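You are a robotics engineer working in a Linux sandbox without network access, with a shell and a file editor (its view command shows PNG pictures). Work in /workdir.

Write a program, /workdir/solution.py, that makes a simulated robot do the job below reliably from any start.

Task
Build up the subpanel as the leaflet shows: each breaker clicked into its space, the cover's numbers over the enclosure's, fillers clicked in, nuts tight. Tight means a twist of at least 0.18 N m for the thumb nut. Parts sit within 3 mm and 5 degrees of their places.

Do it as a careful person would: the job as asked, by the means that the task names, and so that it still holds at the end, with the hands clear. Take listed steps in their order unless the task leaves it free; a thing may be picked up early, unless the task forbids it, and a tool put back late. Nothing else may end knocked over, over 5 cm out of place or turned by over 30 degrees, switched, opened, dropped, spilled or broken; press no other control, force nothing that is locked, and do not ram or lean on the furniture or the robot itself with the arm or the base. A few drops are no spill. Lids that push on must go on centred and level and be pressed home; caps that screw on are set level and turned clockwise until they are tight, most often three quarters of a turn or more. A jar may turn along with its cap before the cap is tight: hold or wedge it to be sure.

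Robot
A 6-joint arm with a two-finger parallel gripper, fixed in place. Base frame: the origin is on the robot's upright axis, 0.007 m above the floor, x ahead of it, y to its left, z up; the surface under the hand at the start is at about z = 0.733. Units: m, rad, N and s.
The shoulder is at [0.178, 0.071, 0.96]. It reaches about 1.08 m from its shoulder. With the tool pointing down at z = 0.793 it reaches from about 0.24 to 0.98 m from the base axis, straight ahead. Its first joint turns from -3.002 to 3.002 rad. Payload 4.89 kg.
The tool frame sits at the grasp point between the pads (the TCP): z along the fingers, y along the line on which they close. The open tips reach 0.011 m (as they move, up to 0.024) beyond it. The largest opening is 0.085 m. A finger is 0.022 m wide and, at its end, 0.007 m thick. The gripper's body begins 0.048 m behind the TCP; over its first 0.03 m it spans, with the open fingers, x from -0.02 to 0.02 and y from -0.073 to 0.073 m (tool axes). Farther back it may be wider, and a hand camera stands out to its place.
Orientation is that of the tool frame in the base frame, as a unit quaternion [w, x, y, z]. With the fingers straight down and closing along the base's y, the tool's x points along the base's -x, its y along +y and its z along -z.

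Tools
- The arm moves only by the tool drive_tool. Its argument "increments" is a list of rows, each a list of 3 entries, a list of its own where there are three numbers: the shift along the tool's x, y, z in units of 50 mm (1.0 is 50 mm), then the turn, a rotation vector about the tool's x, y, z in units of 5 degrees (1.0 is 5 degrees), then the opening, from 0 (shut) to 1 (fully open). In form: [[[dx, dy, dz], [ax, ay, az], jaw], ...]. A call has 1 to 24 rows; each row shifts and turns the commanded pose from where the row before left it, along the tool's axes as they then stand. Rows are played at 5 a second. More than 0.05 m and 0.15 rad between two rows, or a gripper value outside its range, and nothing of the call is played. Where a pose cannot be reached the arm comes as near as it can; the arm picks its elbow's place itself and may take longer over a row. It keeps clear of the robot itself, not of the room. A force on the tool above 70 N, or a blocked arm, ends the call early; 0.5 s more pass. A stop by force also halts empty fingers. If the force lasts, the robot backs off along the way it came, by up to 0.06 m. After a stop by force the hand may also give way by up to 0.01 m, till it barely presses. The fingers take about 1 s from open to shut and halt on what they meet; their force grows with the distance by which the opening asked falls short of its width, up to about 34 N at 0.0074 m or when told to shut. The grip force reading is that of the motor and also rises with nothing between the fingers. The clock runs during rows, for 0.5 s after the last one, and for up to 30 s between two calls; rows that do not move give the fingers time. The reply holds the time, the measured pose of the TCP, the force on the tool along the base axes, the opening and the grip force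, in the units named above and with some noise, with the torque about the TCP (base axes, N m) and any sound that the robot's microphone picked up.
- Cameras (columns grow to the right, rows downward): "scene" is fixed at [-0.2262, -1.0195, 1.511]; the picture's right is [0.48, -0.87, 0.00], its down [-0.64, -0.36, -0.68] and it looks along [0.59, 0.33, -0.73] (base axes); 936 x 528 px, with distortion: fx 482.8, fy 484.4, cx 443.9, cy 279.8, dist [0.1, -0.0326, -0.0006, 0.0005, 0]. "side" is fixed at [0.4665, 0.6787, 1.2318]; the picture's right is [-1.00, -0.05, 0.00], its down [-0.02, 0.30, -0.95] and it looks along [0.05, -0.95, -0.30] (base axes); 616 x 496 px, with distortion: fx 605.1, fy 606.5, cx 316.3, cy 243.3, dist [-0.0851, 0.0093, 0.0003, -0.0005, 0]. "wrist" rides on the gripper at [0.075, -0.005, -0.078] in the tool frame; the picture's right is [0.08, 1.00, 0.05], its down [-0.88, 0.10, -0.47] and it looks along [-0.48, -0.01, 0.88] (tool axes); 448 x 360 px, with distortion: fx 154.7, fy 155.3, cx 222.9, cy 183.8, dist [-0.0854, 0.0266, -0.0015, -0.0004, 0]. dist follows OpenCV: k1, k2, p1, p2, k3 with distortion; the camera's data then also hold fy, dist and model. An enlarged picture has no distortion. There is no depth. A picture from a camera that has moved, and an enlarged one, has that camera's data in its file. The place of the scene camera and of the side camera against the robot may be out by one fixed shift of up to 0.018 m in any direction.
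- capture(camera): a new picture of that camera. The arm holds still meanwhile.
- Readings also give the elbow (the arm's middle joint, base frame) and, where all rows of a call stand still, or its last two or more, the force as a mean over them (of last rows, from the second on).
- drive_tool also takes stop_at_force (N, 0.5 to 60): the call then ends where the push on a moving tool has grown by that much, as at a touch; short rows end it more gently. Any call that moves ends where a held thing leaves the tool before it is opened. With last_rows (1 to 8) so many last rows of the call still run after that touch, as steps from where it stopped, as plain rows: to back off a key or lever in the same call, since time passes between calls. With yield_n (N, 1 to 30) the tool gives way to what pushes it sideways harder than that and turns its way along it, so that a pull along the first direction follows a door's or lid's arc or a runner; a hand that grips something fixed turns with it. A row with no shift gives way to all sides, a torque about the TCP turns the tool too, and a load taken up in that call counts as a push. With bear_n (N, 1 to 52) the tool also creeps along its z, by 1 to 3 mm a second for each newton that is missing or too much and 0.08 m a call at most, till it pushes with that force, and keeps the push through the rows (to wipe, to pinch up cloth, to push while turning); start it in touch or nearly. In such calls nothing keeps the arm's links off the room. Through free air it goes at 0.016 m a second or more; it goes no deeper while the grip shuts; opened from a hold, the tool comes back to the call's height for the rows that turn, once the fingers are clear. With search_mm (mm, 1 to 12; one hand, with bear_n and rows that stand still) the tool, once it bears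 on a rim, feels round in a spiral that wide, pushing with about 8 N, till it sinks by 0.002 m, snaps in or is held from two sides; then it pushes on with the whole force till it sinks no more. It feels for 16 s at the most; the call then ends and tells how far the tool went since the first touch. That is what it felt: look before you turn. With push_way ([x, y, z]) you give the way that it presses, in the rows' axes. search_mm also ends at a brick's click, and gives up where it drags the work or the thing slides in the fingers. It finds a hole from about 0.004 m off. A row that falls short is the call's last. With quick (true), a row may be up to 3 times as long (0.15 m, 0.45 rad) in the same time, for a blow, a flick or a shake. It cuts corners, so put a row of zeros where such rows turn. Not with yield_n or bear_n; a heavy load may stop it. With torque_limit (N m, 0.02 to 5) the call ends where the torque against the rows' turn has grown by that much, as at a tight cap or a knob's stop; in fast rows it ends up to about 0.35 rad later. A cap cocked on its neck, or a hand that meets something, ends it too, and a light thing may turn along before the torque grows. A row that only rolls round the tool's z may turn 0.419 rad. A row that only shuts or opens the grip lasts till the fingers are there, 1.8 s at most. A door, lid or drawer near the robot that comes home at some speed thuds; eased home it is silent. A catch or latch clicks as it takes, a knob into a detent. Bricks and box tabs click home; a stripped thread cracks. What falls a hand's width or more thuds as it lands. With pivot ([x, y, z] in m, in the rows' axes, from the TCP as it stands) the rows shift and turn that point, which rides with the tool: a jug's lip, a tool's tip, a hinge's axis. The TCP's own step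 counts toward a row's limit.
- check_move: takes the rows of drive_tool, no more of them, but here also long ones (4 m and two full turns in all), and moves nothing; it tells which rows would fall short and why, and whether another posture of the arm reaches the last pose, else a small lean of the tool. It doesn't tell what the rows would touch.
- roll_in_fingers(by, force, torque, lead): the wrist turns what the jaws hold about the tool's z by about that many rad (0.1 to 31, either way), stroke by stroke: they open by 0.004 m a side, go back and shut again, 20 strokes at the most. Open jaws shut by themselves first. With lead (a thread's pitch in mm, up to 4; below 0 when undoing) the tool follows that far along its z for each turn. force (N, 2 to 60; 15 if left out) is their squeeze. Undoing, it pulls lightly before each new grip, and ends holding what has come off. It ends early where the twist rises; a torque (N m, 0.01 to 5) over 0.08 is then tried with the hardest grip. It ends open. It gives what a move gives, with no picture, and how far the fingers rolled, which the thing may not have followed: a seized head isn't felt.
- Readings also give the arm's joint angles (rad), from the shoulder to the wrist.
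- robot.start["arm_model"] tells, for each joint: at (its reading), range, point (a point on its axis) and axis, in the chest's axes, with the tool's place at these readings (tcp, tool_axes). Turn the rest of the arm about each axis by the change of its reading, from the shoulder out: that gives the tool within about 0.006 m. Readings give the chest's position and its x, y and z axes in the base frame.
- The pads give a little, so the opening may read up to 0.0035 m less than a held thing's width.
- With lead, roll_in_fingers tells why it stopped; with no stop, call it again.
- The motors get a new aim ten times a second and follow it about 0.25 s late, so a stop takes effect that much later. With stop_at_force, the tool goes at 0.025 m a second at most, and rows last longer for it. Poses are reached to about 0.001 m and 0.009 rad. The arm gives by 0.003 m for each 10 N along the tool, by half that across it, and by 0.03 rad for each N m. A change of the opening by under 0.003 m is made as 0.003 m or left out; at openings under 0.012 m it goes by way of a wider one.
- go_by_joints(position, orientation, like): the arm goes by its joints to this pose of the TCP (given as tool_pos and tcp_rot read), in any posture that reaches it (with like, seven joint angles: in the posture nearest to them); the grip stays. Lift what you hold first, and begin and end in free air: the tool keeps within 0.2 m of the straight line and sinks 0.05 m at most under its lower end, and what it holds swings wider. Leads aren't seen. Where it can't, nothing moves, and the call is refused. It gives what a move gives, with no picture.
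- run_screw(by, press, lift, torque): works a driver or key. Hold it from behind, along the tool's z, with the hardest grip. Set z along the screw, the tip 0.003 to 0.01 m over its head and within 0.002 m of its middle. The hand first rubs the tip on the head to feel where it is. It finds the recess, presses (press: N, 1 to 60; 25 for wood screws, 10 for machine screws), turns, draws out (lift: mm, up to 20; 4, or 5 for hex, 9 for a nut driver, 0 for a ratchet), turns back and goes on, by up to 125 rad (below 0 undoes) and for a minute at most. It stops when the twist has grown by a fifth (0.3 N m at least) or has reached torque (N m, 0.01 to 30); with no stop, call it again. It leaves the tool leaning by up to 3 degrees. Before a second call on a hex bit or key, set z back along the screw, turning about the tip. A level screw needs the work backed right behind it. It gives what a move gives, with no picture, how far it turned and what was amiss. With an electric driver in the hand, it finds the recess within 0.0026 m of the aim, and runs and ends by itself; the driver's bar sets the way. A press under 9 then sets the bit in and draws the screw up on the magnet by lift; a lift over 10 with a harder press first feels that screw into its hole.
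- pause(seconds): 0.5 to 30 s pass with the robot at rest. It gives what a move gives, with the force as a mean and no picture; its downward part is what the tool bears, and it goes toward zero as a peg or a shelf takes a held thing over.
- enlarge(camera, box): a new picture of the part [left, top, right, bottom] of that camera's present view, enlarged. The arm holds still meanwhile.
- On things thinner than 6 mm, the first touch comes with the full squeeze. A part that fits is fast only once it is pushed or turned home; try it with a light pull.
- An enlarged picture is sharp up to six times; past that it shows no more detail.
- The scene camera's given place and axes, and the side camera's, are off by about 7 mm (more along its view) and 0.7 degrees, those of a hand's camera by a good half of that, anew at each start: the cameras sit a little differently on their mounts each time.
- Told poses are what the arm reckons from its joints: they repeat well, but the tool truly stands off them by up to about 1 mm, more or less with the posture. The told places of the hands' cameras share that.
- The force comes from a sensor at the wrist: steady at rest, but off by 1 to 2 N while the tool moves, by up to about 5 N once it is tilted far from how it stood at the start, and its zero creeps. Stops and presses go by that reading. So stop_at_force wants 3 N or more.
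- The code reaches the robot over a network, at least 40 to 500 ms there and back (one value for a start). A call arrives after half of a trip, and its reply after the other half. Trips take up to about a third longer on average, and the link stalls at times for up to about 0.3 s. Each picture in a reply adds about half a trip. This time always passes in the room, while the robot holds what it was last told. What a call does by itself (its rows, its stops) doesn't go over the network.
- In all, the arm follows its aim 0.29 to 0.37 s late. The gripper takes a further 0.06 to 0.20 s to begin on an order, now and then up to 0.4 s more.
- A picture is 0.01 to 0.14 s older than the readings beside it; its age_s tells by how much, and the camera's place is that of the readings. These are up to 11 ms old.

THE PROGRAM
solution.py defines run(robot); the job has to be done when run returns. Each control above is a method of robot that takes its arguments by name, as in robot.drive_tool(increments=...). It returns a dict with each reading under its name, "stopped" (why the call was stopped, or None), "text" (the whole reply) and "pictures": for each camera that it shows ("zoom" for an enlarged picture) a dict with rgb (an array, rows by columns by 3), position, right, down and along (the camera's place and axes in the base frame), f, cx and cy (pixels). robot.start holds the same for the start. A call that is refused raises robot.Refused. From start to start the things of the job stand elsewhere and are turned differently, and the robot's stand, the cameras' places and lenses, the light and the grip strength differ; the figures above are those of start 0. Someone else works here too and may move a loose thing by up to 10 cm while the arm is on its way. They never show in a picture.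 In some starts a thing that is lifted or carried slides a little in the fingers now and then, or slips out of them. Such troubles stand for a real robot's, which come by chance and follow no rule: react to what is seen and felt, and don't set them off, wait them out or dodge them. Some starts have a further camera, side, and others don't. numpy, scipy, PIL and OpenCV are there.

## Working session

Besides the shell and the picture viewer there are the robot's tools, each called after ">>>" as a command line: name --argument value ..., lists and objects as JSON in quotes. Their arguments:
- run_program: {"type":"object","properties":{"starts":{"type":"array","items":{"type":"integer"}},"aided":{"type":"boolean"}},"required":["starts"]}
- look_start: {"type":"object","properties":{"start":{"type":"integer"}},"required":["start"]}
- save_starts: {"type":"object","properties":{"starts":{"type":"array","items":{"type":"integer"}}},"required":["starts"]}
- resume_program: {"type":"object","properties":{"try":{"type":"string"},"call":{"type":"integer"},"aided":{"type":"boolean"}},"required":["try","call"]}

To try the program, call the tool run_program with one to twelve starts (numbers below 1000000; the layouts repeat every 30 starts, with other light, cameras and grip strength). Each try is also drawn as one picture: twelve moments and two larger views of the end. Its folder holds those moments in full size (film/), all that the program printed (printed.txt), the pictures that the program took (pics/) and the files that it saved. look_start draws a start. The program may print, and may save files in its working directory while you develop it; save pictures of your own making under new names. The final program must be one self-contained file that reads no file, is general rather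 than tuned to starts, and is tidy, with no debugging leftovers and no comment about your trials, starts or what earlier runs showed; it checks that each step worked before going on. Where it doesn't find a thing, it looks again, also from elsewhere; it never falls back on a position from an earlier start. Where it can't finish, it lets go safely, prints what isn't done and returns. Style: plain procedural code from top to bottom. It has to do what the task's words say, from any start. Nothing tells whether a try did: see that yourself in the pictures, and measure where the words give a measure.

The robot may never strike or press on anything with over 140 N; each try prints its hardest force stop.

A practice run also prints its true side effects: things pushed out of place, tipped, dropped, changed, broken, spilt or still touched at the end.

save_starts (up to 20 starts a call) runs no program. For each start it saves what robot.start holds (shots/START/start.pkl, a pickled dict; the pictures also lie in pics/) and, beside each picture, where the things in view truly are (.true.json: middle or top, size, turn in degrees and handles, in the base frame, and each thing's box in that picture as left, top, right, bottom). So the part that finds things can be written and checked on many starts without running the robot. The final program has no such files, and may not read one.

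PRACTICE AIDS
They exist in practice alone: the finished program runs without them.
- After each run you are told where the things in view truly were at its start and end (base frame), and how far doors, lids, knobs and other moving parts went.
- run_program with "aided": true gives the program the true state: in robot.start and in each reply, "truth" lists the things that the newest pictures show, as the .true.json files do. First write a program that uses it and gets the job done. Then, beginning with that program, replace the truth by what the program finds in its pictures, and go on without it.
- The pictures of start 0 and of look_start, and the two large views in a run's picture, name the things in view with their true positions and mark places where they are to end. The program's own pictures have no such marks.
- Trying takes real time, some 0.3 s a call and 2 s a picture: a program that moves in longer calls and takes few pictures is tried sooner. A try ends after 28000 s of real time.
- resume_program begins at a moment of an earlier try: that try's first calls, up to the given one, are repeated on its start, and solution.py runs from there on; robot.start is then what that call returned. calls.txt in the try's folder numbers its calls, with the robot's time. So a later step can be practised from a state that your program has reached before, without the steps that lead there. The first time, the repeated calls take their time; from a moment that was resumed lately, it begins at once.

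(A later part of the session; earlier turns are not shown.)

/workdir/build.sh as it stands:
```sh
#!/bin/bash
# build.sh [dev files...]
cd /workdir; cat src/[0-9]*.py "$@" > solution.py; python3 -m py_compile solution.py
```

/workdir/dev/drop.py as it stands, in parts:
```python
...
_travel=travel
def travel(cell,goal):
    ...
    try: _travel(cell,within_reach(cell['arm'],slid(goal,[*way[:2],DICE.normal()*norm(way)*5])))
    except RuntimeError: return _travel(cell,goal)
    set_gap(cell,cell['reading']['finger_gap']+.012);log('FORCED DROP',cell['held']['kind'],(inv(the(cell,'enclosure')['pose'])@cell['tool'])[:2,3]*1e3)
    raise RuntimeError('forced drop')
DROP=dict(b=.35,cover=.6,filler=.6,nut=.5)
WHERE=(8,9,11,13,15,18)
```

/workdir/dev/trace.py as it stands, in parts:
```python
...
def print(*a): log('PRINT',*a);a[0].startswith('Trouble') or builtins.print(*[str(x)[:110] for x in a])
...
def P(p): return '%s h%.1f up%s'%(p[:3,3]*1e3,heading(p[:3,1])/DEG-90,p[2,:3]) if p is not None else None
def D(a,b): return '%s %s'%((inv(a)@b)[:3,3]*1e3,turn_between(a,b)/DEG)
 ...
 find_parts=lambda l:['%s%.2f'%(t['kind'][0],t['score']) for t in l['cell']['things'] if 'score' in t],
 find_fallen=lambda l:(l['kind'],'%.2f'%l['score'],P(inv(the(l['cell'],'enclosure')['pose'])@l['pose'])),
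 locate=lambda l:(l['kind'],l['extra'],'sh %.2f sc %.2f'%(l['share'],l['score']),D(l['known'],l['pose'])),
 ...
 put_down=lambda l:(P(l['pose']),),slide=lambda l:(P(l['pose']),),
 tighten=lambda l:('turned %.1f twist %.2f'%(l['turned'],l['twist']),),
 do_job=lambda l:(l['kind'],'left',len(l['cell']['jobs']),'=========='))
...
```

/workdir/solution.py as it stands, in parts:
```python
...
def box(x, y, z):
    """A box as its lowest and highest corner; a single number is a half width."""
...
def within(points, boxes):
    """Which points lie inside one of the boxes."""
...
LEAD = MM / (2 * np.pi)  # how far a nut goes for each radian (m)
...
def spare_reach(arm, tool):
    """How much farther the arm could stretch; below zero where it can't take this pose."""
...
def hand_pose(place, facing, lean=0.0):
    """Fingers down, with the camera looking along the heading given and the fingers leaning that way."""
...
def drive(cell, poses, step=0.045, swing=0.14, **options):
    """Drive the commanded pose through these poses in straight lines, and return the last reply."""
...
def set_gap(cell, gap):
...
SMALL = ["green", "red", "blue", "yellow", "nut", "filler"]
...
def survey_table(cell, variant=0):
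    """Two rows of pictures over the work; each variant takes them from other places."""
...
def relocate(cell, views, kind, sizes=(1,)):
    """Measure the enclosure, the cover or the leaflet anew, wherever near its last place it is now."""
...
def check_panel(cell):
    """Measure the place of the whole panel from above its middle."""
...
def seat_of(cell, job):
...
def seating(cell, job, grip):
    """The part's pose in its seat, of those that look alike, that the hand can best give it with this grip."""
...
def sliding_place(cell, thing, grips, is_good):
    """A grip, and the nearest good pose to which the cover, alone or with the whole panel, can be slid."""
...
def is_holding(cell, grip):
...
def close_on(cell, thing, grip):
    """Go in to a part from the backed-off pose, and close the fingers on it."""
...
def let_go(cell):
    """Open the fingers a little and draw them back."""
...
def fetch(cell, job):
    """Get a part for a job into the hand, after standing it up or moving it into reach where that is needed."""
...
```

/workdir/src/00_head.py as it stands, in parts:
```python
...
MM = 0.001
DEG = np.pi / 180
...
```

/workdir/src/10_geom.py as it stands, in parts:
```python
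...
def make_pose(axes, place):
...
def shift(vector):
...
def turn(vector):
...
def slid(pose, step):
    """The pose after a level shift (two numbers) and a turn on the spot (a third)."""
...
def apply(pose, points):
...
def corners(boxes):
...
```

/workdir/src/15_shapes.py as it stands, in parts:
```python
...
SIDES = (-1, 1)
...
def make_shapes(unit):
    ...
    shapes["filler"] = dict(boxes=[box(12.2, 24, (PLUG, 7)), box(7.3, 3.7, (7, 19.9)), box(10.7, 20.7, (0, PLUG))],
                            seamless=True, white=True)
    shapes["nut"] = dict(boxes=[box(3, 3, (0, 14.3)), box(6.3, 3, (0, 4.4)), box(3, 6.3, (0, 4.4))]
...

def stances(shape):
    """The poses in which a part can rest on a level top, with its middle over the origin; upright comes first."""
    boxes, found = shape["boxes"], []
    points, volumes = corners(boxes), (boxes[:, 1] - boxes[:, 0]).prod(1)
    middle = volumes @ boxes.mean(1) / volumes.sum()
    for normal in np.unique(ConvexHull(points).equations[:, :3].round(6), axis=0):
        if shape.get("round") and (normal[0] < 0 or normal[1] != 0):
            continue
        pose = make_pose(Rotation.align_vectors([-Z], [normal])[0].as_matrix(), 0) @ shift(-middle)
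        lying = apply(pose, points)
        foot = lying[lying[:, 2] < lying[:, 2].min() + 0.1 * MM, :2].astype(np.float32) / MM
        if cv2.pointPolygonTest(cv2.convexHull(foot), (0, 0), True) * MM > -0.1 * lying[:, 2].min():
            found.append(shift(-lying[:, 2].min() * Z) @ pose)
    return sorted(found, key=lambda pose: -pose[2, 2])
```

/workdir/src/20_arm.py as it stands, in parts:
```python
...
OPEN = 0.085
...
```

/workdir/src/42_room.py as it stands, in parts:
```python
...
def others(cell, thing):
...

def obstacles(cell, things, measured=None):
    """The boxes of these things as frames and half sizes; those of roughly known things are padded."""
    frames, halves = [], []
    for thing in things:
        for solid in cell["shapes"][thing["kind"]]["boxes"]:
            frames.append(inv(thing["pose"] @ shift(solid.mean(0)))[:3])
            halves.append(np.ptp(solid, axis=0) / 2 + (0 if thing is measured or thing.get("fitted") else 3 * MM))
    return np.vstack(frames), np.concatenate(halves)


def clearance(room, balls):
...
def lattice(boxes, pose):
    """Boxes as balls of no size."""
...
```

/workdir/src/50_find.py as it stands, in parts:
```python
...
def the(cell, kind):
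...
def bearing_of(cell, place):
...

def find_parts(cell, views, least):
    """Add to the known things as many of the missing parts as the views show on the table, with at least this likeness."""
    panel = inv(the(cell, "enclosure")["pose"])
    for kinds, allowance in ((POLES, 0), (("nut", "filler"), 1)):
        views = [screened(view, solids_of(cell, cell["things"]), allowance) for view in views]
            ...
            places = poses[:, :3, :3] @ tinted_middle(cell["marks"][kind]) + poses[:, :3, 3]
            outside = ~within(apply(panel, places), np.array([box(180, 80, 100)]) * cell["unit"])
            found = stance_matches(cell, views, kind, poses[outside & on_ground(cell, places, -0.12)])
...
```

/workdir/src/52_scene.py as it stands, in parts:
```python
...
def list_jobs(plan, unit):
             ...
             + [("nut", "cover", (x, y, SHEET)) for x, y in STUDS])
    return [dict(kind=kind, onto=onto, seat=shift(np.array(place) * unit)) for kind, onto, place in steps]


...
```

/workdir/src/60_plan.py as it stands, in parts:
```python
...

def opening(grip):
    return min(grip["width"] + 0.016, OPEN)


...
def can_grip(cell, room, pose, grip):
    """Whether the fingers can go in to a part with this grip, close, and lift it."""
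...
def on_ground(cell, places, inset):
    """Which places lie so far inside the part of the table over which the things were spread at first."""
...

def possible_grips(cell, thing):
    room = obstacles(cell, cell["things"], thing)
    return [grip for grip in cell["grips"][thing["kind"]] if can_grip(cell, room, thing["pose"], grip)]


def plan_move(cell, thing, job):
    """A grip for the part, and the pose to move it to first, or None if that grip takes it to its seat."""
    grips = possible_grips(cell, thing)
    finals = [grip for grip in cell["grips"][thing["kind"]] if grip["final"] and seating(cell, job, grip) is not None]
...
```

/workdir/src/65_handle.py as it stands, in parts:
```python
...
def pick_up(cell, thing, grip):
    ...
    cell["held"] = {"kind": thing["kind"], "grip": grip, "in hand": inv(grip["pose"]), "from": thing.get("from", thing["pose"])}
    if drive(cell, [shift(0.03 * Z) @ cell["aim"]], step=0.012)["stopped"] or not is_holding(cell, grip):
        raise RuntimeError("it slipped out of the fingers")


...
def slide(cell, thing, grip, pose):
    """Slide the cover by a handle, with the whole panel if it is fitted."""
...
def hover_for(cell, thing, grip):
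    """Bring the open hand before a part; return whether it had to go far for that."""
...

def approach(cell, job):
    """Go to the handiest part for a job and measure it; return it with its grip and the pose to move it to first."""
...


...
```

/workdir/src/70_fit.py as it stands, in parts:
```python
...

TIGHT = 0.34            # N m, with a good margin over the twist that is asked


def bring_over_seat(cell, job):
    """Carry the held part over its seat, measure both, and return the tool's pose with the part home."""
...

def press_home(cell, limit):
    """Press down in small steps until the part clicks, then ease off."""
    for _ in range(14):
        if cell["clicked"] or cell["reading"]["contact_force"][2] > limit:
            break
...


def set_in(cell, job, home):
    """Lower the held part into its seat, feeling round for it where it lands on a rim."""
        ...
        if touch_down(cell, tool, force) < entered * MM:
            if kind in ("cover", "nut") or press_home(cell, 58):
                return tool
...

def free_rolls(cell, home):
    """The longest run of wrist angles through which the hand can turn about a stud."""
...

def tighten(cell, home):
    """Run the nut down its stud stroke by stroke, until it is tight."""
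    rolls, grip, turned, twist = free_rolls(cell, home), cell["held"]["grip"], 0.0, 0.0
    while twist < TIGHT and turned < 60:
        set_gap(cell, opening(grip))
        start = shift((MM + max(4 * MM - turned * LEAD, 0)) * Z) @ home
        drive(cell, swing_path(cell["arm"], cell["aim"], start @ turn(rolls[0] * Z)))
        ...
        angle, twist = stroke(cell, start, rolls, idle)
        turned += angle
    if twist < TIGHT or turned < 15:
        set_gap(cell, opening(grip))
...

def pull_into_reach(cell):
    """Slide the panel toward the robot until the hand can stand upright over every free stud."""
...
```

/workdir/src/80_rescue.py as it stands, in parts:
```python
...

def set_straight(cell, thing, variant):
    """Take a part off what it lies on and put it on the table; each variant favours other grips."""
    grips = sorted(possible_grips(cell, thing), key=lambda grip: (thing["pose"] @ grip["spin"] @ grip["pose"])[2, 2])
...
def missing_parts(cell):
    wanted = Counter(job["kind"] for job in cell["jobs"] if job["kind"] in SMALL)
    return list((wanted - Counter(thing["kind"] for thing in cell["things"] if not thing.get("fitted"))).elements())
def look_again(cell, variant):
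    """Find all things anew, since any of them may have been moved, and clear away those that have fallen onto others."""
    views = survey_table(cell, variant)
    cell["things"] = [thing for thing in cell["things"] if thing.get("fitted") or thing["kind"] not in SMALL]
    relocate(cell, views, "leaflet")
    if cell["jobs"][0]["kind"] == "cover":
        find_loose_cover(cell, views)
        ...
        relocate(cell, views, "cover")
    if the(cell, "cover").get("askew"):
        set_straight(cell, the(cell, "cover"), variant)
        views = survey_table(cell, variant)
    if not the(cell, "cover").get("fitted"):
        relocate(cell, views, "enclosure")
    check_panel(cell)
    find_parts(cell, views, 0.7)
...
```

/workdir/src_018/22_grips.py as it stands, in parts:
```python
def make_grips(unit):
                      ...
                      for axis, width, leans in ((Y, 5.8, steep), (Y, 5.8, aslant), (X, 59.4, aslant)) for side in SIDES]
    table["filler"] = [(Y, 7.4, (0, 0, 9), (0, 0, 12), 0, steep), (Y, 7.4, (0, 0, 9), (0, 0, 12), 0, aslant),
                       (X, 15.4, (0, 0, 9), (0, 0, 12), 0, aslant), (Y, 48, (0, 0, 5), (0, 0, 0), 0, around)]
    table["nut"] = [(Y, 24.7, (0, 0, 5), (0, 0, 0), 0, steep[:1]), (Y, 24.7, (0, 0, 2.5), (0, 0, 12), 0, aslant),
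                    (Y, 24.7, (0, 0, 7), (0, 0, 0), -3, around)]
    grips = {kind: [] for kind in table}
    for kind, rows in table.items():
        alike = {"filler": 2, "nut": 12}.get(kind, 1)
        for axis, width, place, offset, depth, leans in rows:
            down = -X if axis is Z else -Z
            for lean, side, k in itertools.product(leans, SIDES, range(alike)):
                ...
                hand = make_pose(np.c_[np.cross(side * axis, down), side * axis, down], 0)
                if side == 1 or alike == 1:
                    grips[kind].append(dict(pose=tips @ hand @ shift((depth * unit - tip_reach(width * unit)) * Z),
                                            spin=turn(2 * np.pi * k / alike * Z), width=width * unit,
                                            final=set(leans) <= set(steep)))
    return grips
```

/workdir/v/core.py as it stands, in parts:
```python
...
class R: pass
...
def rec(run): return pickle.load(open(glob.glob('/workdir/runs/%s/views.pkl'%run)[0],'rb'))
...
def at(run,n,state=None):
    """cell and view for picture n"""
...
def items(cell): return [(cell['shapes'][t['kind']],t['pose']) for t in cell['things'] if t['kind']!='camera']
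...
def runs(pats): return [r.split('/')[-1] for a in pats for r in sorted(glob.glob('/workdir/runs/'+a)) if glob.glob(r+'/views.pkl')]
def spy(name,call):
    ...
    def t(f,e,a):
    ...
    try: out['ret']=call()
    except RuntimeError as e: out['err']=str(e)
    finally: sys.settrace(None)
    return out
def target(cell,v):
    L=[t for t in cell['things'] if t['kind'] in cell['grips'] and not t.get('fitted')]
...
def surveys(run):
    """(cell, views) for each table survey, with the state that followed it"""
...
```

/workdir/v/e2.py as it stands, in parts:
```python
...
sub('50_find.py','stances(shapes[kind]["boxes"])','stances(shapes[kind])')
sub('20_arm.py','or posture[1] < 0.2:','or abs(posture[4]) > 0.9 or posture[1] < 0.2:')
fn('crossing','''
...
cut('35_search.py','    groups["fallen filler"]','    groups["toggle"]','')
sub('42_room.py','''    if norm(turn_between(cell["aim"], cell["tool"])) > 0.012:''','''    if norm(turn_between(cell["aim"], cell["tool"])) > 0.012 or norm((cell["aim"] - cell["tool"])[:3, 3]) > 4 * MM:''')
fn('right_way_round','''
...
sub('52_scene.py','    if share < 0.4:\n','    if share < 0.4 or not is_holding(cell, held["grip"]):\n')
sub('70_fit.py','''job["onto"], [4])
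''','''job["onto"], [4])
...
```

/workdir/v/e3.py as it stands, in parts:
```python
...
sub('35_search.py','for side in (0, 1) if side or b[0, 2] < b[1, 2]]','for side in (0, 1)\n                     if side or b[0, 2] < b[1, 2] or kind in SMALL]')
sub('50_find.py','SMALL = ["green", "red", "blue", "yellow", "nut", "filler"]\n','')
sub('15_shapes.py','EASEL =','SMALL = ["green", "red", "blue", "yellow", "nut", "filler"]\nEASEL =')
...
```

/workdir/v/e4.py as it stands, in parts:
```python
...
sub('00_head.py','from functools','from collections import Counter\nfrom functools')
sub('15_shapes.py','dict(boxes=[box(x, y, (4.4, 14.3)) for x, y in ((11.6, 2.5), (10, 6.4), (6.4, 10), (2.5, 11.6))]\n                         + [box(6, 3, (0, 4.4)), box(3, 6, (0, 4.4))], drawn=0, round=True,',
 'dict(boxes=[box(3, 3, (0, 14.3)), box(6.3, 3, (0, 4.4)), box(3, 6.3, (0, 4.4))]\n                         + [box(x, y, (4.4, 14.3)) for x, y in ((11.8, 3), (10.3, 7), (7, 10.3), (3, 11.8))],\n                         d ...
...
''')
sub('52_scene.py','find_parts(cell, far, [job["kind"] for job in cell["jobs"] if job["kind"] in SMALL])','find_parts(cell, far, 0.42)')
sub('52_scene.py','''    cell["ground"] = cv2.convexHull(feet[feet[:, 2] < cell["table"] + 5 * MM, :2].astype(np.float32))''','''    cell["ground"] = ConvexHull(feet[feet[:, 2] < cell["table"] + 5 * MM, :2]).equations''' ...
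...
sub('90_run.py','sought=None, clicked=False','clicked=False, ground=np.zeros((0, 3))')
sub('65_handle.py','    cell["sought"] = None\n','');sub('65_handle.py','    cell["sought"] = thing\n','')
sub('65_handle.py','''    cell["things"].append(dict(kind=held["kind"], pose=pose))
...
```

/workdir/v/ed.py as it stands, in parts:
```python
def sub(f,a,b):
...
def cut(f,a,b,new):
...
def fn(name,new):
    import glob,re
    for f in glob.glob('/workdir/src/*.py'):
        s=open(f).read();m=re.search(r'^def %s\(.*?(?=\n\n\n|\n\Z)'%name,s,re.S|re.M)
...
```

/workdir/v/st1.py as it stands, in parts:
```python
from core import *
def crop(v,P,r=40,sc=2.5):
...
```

View /workdir/v/a.jpg

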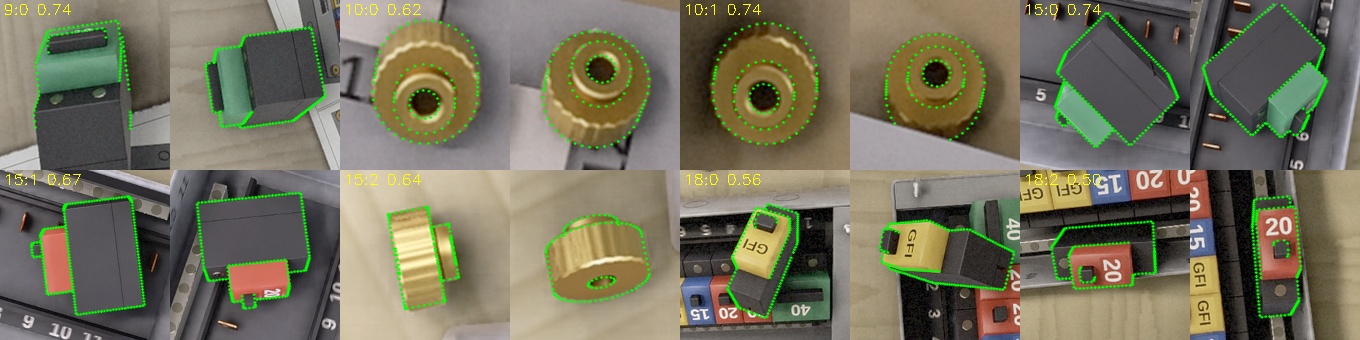

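```bash
cd /workdir/v && export OMP_NUM_THREADS=1
cat > sim.py <<'E'
from core import *
import time,collections
def solve(cell,t,job):
    seq=[]
    for k in range(7):
        plan=plan_move(cell,t,job)
        if not plan: return 'X%d'%k if possible_grips(cell,t) else 'G%d'%k
        if plan[1] is None: return str(k)
        t['pose']=slid(plan[1],g.normal(size=3)*[.001,.001,.01])
    return 'L'
g=np.random.default_rng(1)
def state(run,kind,nth=0):
    L=rec(run)['log'];n=[i for i,l in enumerate(L) if l['tag']=='locate' and l['state']['jobs'][0]['kind']==kind][nth];return at(run,n)[0]
if __name__=='__main__':
  for kind in sys.argv[2:]:
    C=[state('018_start%d'%k,kind) for k in (10,12,14,16,17,19)]
    for si in range(len(C[0]['stances'][kind])):
        res=[];t0=time.time()
        for cell in C*int(sys.argv[1]):
            cell={**cell,'things':[dict(t) for t in cell['things']]};t=next(t for t in cell['things'] if t['kind']==kind and not t.get('fitted'))
            st=cell['stances'][kind][si];E=the(cell,'enclosure')['pose'][:3,3];room=obstacles(cell,others(cell,t));room=(room[0],room[1])
            while True:
                a=g.random();q=a*E+(1-a)*t['pose'][:3,3]+g.normal(size=3)*.06;q[2]=cell['table'];p=shift(q)@turn(g.random()*7*Z)@st
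                if on_ground(cell,q,0) and clearance(room,lattice(cell['shapes'][kind]['boxes'],p))>1e-4 and abs(apply(inv(the(cell,'enclosure')['pose']),q)/[.19,.09,1]).max()>cell['unit']*1e3: break
            t['pose']=p;res.append(solve(cell,t,cell['jobs'][0]))
        print(kind,st[2,:3],dict(sorted(collections.Counter(res).items())),'t%.1f'%((time.time()-t0)/len(res)),flush=True)
E
python3 sim.py 2 red green > s1.txt 2>&1 & timeout 550 python3 sim.py 2 nut filler; wait; cat s1.txt
```

```text
nut [0. 0. 1.] {'0': 8, '1': 1, '5': 1, 'G0': 2} t0.3
nut [-1.  0.  0.] {'1': 3, '2': 6, 'G0': 3} t0.5
nut [-0.  0. -1.] {'2': 4, '3': 5, '4': 1, 'G0': 1, 'L': 1} t0.9
filler [0. 0. 1.] {'0': 12} t0.1
filler [0.95 0.   0.3 ] {'0': 4, '1': 5, '2': 2, 'G0': 1} t0.1
filler [-0.95  0.    0.3 ] {'0': 2, '1': 9, '2': 1} t0.2
filler [ 0.93  0.   -0.36] {'1': 4, '2': 6, 'G0': 2} t0.2
filler [-0.93  0.   -0.36] {'1': 3, '2': 3, '3': 2, 'G0': 4} t0.2
filler [ 0.    0.54 -0.84] {'G0': 12} t0.1
filler [ 0.   -0.54 -0.84] {'G0': 12} t0.1
filler [-0.  0. -1.] {'1': 1, '2': 2, '3': 7, 'G0': 2} t0.3
red [0. 0. 1.] {'0': 12} t0.1
red [1. 0. 0.] {'1': 7, '2': 5} t0.3
red [0. 1. 0.] {'1': 5, '2': 6, 'G0': 1} t0.3
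red [ 0. -1.  0.] {'1': 4, '2': 7, 'G0': 1} t0.3
red [-1.  0.  0.] {'1': 8, '2': 4} t0.3
red [ 0.    0.75 -0.66] {'2': 11, 'G0': 1} t0.4
red [ 0.   -0.75 -0.66] {'2': 12} t0.4
red [ 0.   -0.31 -0.95] {'2': 12} t0.4
green [0. 0. 1.] {'0': 11, '1': 1} t0.1
green [1. 0. 0.] {'1': 8, '2': 4} t0.3
green [0. 1. 0.] {'1': 9, '2': 3} t0.3
green [ 0. -1.  0.] {'1': 6, '2': 5, 'G0': 1} t0.3
green [-1.  0.  0.] {'1': 6, '2': 6} t0.3
green [ 0.    0.75 -0.66] {'2': 12} t0.4
green [ 0.   -0.75 -0.66] {'2': 11, '3': 1} t0.4
green [ 0.   -0.31 -0.95] {'2': 12} t0.4
```

```bash
cd /workdir/v && export OMP_NUM_THREADS=1; cat > e5.py <<'E'
from ed import *
fn('stances','''
def stances(shape):
    """The poses in which a part can be let go on a level top, with its middle over the origin; upright comes first."""
    boxes, found = shape["boxes"], [turn(angle * DEG * X) for angle in shape.get("rights itself", ())]
    points, volumes = corners(boxes), (boxes[:, 1] - boxes[:, 0]).prod(1)
    middle = volumes @ boxes.mean(1) / volumes.sum()
    for normal in np.unique(ConvexHull(points).equations[:, :3].round(6), axis=0):
        pose = make_pose(Rotation.align_vectors([-Z], [normal])[0].as_matrix(), 0) @ shift(-middle)
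        lying = apply(pose, points) / MM
        foot = cv2.convexHull(lying[lying[:, 2] < lying[:, 2].min() + 0.1, :2].astype(np.float32))
        repeated = shape.get("round") and (normal[0] < 0 or normal[1] != 0)
        if cv2.pointPolygonTest(foot, (0, 0), True) > -0.1 * lying[:, 2].min() and not repeated:
            found.append(pose)
    return sorted((shift(-apply(pose, points)[:, 2].min() * Z) @ pose for pose in found), key=lambda pose: -pose[2, 2])
''')
sub('15_shapes.py','seamless=True, white=True)','seamless=True, white=True, self_righting=(-40, 40))');sub('15_shapes.py','"rights itself"','"self_righting"')
cut('20_arm.py','    table["filler"] =','    grips = {','''    table["filler"] = [(Y, 7.4, (0, 0, 9), (0, 0, 12), 0, steep), (Y, 7.4, (0, 0, 9), (0, 0, 12), 0, aslant),
                       (X, 15.4, (0, 0, 9), (0, 0, 12), 0, aslant), (Y, 48, (0, 0, 6), (0, 0, 0), 1, around),
                       *[(X, 24.4, (0, y, 6), (0, 0, 0), 2, around) for y in (0, -15, 15)]]
    table["nut"] = [(Y, 24.7, (0, 0, 5), (0, 0, 0), 0, steep[:1]),
                    *[(Y, 24.7, (x * s, 0, z), (0, 0, 0), 0, [lean * s]) for s in SIDES for x, z, lean in (
                        (0, 6, 20), (5, 4.8, 15), (-2.2, 9.9, 45), (-3, 9, 90), (-3, 9, 70), (-3, 9, 110),
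                        (-2.2, 4.4, 135), (0, 11, 180), (4, 9, 165))],
                    (Z, 14.3, (0, 0, 7.15), (0, 0, 0), 1, around)]
''')
sub('20_arm.py','"nut": 12}','"nut": 24}')
sub('20_arm.py','(Z, 14.3, (0, 0, 7.15), (0, 0, 0), 1, around)','(Z, 14.3, (0, 0, 7.15), (0, 0, 0), 1, [180])')
sub('20_arm.py','if side == 1 or alike == 1:','if side == 1 or alike == 1 or axis is Z:')
sub('20_arm.py','final=set(leans)','opening=min(width * unit + 0.016, OPEN), final=set(leans)')
fn('opening','')
import glob
for f in glob.glob('/workdir/src/*.py'):
    s=open(f).read();open(f,'w').write(s.replace('opening(grip)','grip["opening"]'))
fn('possible_grips','''
def possible_grips(cell, thing):
    """The grips for which there is room round a part; in a tight spot, with the fingers opened less."""
    grips, room = cell["grips"][thing["kind"]], obstacles(cell, cell["things"], [thing])
    narrow, tight = [{**grip, "opening": grip["width"] + 7 * MM} for grip in grips], obstacles(cell, cell["things"], cell["things"])
    return ([grip for grip in grips if can_grip(cell, room, thing["pose"], grip)]
            or [grip for grip in narrow if can_grip(cell, tight, thing["pose"], grip)])
''')
sub('42_room.py','measured=None','measured=()')
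sub('42_room.py','''            halves.append(np.ptp(solid, axis=0) / 2 + (0 if thing is measured or thing.get("fitted") else 3 * MM))''','''            halves.append(np.ptp(solid, axis=0) / 2 + (0 if exact else 3 * MM))''')
sub('42_room.py','''    for thing in things:
        for solid''','''    for thing in things:
        exact = thing.get("fitted") or any(thing is other for other in measured)
        for solid''')
E
python3 e5.py; python3 sim.py 3 filler > s1.txt 2>&1 & timeout 550 python3 sim.py 4 nut; wait; cat s1.txt
```

```text
nut [0. 0. 1.] {'0': 18, '1': 2, '4': 1, '5': 1, 'G0': 2} t0.3
nut [-1.  0.  0.] {'1': 5, '2': 11, 'G0': 8} t0.4
nut [-0.  0. -1.] {'2': 9, '3': 11, '5': 1, '6': 1, 'G0': 2} t0.8
filler [0. 0. 1.] {'0': 17, '1': 1} t0.1
filler [ 0.   -0.64  0.77] {'0': 13, '1': 5} t0.1
filler [0.   0.64 0.77] {'0': 12, '1': 4, 'G0': 2} t0.1
filler [0.95 0.   0.3 ] {'0': 5, '1': 13} t0.1
filler [-0.95  0.    0.3 ] {'1': 11, '2': 4, 'G0': 3} t0.2
filler [ 0.93  0.   -0.36] {'1': 5, '2': 9, 'G0': 4} t0.2
filler [-0.93  0.   -0.36] {'1': 3, '2': 12, 'G0': 3} t0.2
filler [ 0.    0.54 -0.84] {'G0': 18} t0.1
filler [ 0.   -0.54 -0.84] {'G0': 18} t0.1
filler [-0.  0. -1.] {'2': 8, '3': 8, 'G0': 2} t0.3Traceback (most recent call last):
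  File "/workdir/v/e5.py", line 18, in <module>
    cut('20_arm.py','    table["filler"] =','    grips = {','''    table["filler"] = [(Y, 7.4, (0, 0, 9), (0, 0, 12), 0, steep), (Y, 7.4, (0, 0, 9), (0, 0, 12), 0, aslant),
    ~~~^^^^^^^^^^^^^^^^^^^^^^^^^^^^^^^^^^^^^^^^^^^^^^^^^^^^^^^^^^^^^^^^^^^^^^^^^^^^^^^^^^^^^^^^^^^^^^^^^^^^^^^^^^^^^^^^^^^^^^^^^^^^^^^^^^^^^^^^^^^^^^^^^^^^^^^^^^^^^^^^^^^^^
                           (X, 15.4, (0, 0, 9), (0, 0, 12), 0, aslant), (Y, 48, (0, 0, 6), (0, 0, 0), 1, around),
                           ^^^^^^^^^^^^^^^^^^^^^^^^^^^^^^^^^^^^^^^^^^^^^^^^^^^^^^^^^^^^^^^^^^^^^^^^^^^^^^^^^^^^^^
    ...<5 lines>...
                        (Z, 14.3, (0, 0, 7.15), (0, 0, 0), 1, around)]
                        ^^^^^^^^^^^^^^^^^^^^^^^^^^^^^^^^^^^^^^^^^^^^^^
    ''')
    ^^^^
  File "/workdir/v/ed.py", line 4, in cut
    s=open('/workdir/src/'+f).read();i=s.index(a);j=s.index(b,i) if b else len(s);open('/workdir/src/'+f,'w').write(s[:i]+new+s[j:])
                                       ~~~~~~~^^^
ValueError: substring not found
```

```bash
cd /workdir/v && export OMP_NUM_THREADS=1; (echo "from ed import *"; sed -n '18,$p' e5.py | sed 's/20_arm.py/22_grips.py/') > e6.py; python3 e6.py && { python3 sim.py 3 filler > s1.txt 2>&1 & timeout 550 python3 sim.py 4 nut; wait; cat s1.txt; }
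```

```text
nut [0. 0. 1.] {'0': 20, '1': 2, 'G0': 2} t0.3
nut [-1.  0.  0.] {'1': 2, '2': 13, 'G0': 1, 'X0': 8} t1.4
nut [-0.  0. -1.] {'2': 1, '3': 12, 'G0': 3, 'X0': 8} t1.8
filler [0. 0. 1.] {'0': 17, '1': 1} t0.1
filler [ 0.   -0.64  0.77] {'0': 13, '1': 5} t0.2
filler [0.   0.64 0.77] {'0': 13, '1': 4, '2': 1} t0.2
filler [0.95 0.   0.3 ] {'0': 5, '1': 10, '2': 1, 'G0': 2} t0.2
filler [-0.95  0.    0.3 ] {'0': 4, '1': 11, '2': 2, 'G0': 1} t0.2
filler [ 0.93  0.   -0.36] {'1': 1, '2': 13, '3': 1, 'G0': 3} t0.4
filler [-0.93  0.   -0.36] {'1': 7, '2': 10, 'G0': 1} t0.3
filler [ 0.    0.54 -0.84] {'1': 2, '3': 6, '4': 5, 'G0': 2, 'L': 3} t6.8
filler [ 0.   -0.54 -0.84] {'1': 7, '3': 5, '4': 4, 'G0': 1, 'L': 1} t3.5
filler [-0.  0. -1.] {'2': 5, '3': 10, '5': 1, 'L': 2} t2.7
```

```bash
cd /workdir/v && export OMP_NUM_THREADS=1; python3 - <<'E'
from ed import *
sub('15_shapes.py','(-40, 40))','(-60, 60))');sub('22_grips.py','(-2.2, 9.9, 45)','(-1.6, 10.2, 45)');sub('22_grips.py','(-2.2, 4.4, 135)','(-1.6, 4.1, 135)')
E
python3 sim.py 3 filler > s1.txt 2>&1 & timeout 550 python3 sim.py 4 nut; wait; tail -3 s1.txt
```

```text
nut [0. 0. 1.] {'0': 20, '1': 2, 'G0': 2} t0.3
nut [-1.  0.  0.] {'1': 5, '2': 14, 'G0': 5} t0.6
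nut [-0.  0. -1.] {'2': 10, '3': 14} t1.3
filler [ 0.    0.54 -0.84] {'2': 12, '3': 5, 'G0': 1} t0.5
filler [ 0.   -0.54 -0.84] {'2': 15, '3': 2, 'G0': 1} t0.4
filler [-0.  0. -1.] {'2': 5, '3': 13} t0.6
```

```bash
cd /workdir/v && export OMP_NUM_THREADS=1; cat > e7.py <<'E'
from ed import *
fn('pull_into_reach','''
def studs_in_reach(cell, cover):
    """Whether the hand could stand upright over every free stud with the cover at this pose."""
    places = [apply(cover @ job["seat"], cell["grips"]["nut"][0]["pose"][:3, 3]) + 0.03 * Z for job in cell["jobs"]]
    return all(spare_reach(cell["arm"], hand_pose(place, bearing_of(cell, place))) > 0.015 for place in places)
''')
sub('70_fit.py','        pull_into_reach(cell)','        shift_panel(cell, partial(studs_in_reach, cell))')
sub('65_handle.py','def approach(','''def shift_panel(cell, is_good):
    """Slide the covered panel as little as is needed for the cover's pose to be a good one."""
    cover = the(cell, "cover")
    plan = sliding_place(cell, cover, possible_grips(cell, cover), is_good)
    if not plan:
        raise RuntimeError("it is out of reach")
    hover_for(cell, cover, plan[0])
    slide(cell, cover, *plan)
    check_panel(cell)


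def approach(''')
sub('65_handle.py','''        if not plan:
            raise RuntimeError("no way to grip it was found")''','''        if not plan and the(cell, "cover").get("fitted"):
            shift_panel(cell, lambda pose: not over_panel(cell, pose, thing["pose"][None, :3, 3], 50)[0])
            plan = plan_move(cell, thing, job)
        if not plan:
            raise RuntimeError("no way to grip it was found")''')
sub('50_find.py','''    panel = inv(the(cell, "enclosure")["pose"])
''','')
sub('50_find.py','~within(apply(panel, places), np.array([box(180, 80, 100)]) * cell["unit"])','~over_panel(cell, the(cell, "enclosure")["pose"], places)')
sub('50_find.py','def find_parts(','''def over_panel(cell, pose, places, extra=0):
    """Which places lie within the outline of the panel at this pose, or within so many mm of it."""
    return within(apply(inv(pose), places), box(180 + extra, 80 + extra, 200)[None] * cell["unit"])


def find_parts(''')
sub('65_handle.py','step=0.012)["stopped"] or not','step=0.012, stop_at_force=20)["stopped"] or not')
sub('70_fit.py','''    rolls, grip, turned, twist = free_rolls(cell, home), cell["held"]["grip"], 0.0, 0.0
    while twist < TIGHT and turned < 60:
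''','''    rolls, grip, turned = free_rolls(cell, home), cell["held"]["grip"], 0.0
    for _ in range(int(60 / np.ptp(rolls)) + 2):
''')
cut('70_fit.py','    if twist < TIGHT or turned < 15:','\n\n\n','''        if twist >= TIGHT and turned > RUN_DOWN:
            return
    set_gap(cell, grip["opening"])
    raise RuntimeError("it would not run down and tighten")''')
sub('70_fit.py','that is asked\n','that is asked\nRUN_DOWN = 24           # rad; a nut that resists before it has turned so far is not down yet\n')
E
python3 e7.py; cd ..; sed -i 's/stop_at_force=20)\["stopped"\] or not/stop_at_force=20)["stopped"] or not/' src/65_handle.py; python3 - <<'E'
s=open('/workdir/dev/trace.py').read()
i=s.index(" find_fallen=");j=s.index("\n",i)
s=s[:i]+""" fit_freely=lambda l:(l['kind'],len(l['views']),l['place']*1e3,np.array([f[1] for f in l['found']])*100),
 as_it_lies=lambda l:(l['kind'],l['askew'],P(inv(the(l['cell'],'enclosure')['pose'])@l['pose'])),
 find_loose_cover=lambda l:('%.2f'%l['share'],),
 measure_stud=lambda l:('%.2f'%l['share'],D(l['seat'],l['pose'])),"""+s[j:]
open('/workdir/dev/trace.py','w').write(s)
s=open('/workdir/dev/drop.py').read()
s=s.replace("    except RuntimeError: return _travel(cell,goal)\n","    except RuntimeError as e:\n        if 'clear way' not in str(e): raise\n        return _travel(cell,goal)\n").replace("WHERE=(8,9,11,13,15,18)","WHERE=(9,13,15,18)")
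open('/workdir/dev/drop.py','w').write(s)
E
grep -n "stop_at_force=20" src/*.py; ./build.sh dev/trace.py dev/drop.py; python3 -m pyflakes solution.py 2>&1 | head
```

```text
src/65_handle.py:25:    if drive(cell, [shift(0.03 * Z) @ cell["aim"]], step=0.012, stop_at_force=20)["stopped"] or not is_holding(cell, grip):
python3.13: No module named pyflakes
```

```bash
cd /workdir/v && export OMP_NUM_THREADS=1; cat > e8.py <<'E'
from ed import *
fn('pick_up','''
def take_hold(cell, thing, grip):
    close_on(cell, thing, grip)
    cell["things"] = others(cell, thing)
    cell["held"] = {"kind": thing["kind"], "grip": grip, "in hand": inv(grip["pose"]), "from": thing.get("from", thing["pose"])}


def pick_up(cell, thing, grip):
    take_hold(cell, thing, grip)
    if drive(cell, [shift(0.03 * Z) @ cell["aim"]], step=0.012)["stopped"] or not is_holding(cell, grip):
        raise RuntimeError("it slipped out of the fingers")
''')
fn('do_job','''
def lies_in_seat(cell, thing, job):
    offset = inv(seat_of(cell, job)) @ thing["pose"]
    facing = {"nut": 1, "filler": abs(offset[0, 0])}.get(job["kind"], offset[0, 0])
    return thing["kind"] == job["kind"] and min(facing, offset[2, 2]) > 0.995 and norm(offset[:3, 3] / [3, 3, 8]) < MM


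def carry_on(cell, thing, job):
    """Grip a part that was left in its seat, press it home, and return the tool's pose with the part home."""
    thing["pose"] = seat_of(cell, job)
    grip = next((grip for grip in possible_grips(cell, thing) if grip["final"]), None)
    if not grip:
        raise RuntimeError("no way to grip it was found")
    hover_for(cell, thing, grip)
    take_hold(cell, thing, grip)
    if job["kind"] not in ("cover", "nut"):
        cell["clicked"] = False
        press_home(cell)
    return thing["pose"] @ grip["spin"] @ grip["pose"]


def do_job(cell, job):
    kind, left = job["kind"], [thing for thing in cell["things"] if lies_in_seat(cell, thing, job)]
    if left:
        home = carry_on(cell, left[0], job)
    else:
        if kind == "nut" and seating(cell, job, cell["grips"]["nut"][0]) is None:
            shift_panel(cell, partial(studs_in_reach, cell))
        fetch(cell, job)
        home, job["turned"] = set_in(cell, job, bring_over_seat(cell, job)), 0.0
    if kind == "nut":
        tighten(cell, job, home)
    let_go(cell)
    cell["things"].append(dict(kind=kind, pose=seat_of(cell, job), fitted=True))
    cell["jobs"].pop(0)
    check_panel(cell)
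''')
sub('70_fit.py','press_home(cell, limit)','press_home(cell)');sub('70_fit.py','press_home(cell, 58)','press_home(cell)');sub('70_fit.py','> limit:','> FIRM:')
sub('70_fit.py','RUN_DOWN = 24','FIRM = 58               # N, the hardest press\nRUN_DOWN = 24')
sub('70_fit.py','def tighten(cell, home)','def tighten(cell, job, home)')
sub('70_fit.py','rolls, grip, turned = free_rolls(cell, home), cell["held"]["grip"], 0.0','rolls, grip = free_rolls(cell, home), cell["held"]["grip"]')
sub('70_fit.py','- turned * LEAD','- job["turned"] * LEAD');sub('70_fit.py','turned += angle','job["turned"] += angle');sub('70_fit.py','and turned >','and job["turned"] >')
sub('52_scene.py','* unit)) for kind, onto','* unit), turned=0.0) for kind, onto')
sub('80_rescue.py','''    if the(cell, "cover").get("askew"):
        set_straight(cell, the(cell, "cover"), variant)
        views = survey_table(cell, variant)
    if not the(cell, "cover").get("fitted"):
        relocate(cell, views, "enclosure")
''','''    if lies_in_seat(cell, the(cell, "cover"), job):
        return
    if the(cell, "cover").get("askew"):
        set_straight(cell, the(cell, "cover"), variant)
        views = survey_table(cell, variant)
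    if not the(cell, "cover").get("fitted"):
        relocate(cell, views, "enclosure")
''')
sub('80_rescue.py','    views = survey_table(cell, variant)\n    cell["things"]','    views, job = survey_table(cell, variant), cell["jobs"][0]\n    cell["things"]')
sub('80_rescue.py','cell["jobs"][0]["kind"]','job["kind"]')
sub('80_rescue.py','''        set_straight(cell, thing, variant)
        check_panel(cell)''','''        if not lies_in_seat(cell, thing, job):
            set_straight(cell, thing, variant)
            check_panel(cell)''')
E
python3 e8.py; cd ..; sed -i "s/l\['turned'\]/l['job']['turned']/" dev/trace.py; ./build.sh dev/trace.py dev/drop.py; cat > v/names.py <<'E'
import ast,builtins,symtable,sys
src=open('/workdir/solution.py').read();top=symtable.symtable(src,'s','exec');G={s.get_name() for s in top.get_symbols() if s.is_assigned() or s.is_imported() or s.is_namespace()}|set(dir(builtins));used=set()
def walk(t):
    for s in t.get_symbols():
        if s.is_referenced(): used.add(s.get_name())
        if s.is_global() and s.is_referenced() and s.get_name() not in G: print('undefined',t.get_name(),s.get_name())
    for c in t.get_children(): walk(c)
walk(top);print('unused',[g for g in G-used-set(dir(builtins))])
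for f in ast.parse(src).body:
    if isinstance(f,ast.FunctionDef):
        N=[n for n in ast.walk(f) if isinstance(n,ast.Name)];L={n.id for n in N if isinstance(n.ctx,ast.Load)}
        u=({n.id for n in N}|{a.arg for a in f.args.args})-L-{'_'}
        if u: print(f.name,u)
E
python3 v/names.py; cd v; cat > la.py <<'E'
from core import *
import core,time
for run in runs(sys.argv[1:]):
  for cell,V in list(surveys(run))[1:]:
    if not cell['jobs']: continue
    core.survey_table=lambda c,v:V;core.circle_round=lambda c,p:V;core.check_panel=lambda c:0;core.set_straight=lambda c,t,v:print('straighten',t['kind'])
    for var in (0,1):
        t0=time.time();old=cell['things'];look_again(cell,var)
        print(run,V[0]['n'],cell['jobs'][0]['kind'],missing_parts(cell),['%s%.0f'%(t['kind'][0],100*t.get('score',0)) for t in cell['things'] if t['kind'] in SMALL and not t.get('fitted')],'t%.0f'%(time.time()-t0))
    find_loose_cover(cell,V) if not the(cell,'cover').get('fitted') else 0;print(the(cell,'cover').get('askew'))
E
python3 la.py 018_start14 018_start19
```

```text
unused ['FRAMES', 'FINGER']
_tracer {'arg', 'event'}
want_drop {'goal'}
018_start14 42 green [] ['g81', 'r87', 'r85', 'r84', 'b88', 'b87', 'b85', 'y88', 'y76', 'n90', 'n90', 'n83', 'n82', 'f92', 'f90'] t20
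018_start14 42 green [] ['r87', 'r85', 'r84', 'b88', 'b87', 'b85', 'y88', 'y76', 'n90', 'n90', 'n83', 'n82', 'f92', 'f90', 'g0'] t30
False
018_start19 79 red [] ['r85', 'b85', 'n94', 'n92', 'n92', 'n91', 'f93', 'f91'] t13
straighten red
018_start19 79 red [] ['b85', 'n94', 'n92', 'n92', 'n91', 'f93', 'f91', 'r0'] t23
False
```

```bash
cd /workdir; sed -i '/^FINGER/d' src/20_arm.py; sed -i 's/^WHERE=.*/WHERE=(21,23,25,27,29,3,4)/' dev/drop.py; ./build.sh dev/trace.py dev/drop.py
```

```text
(no output)
```

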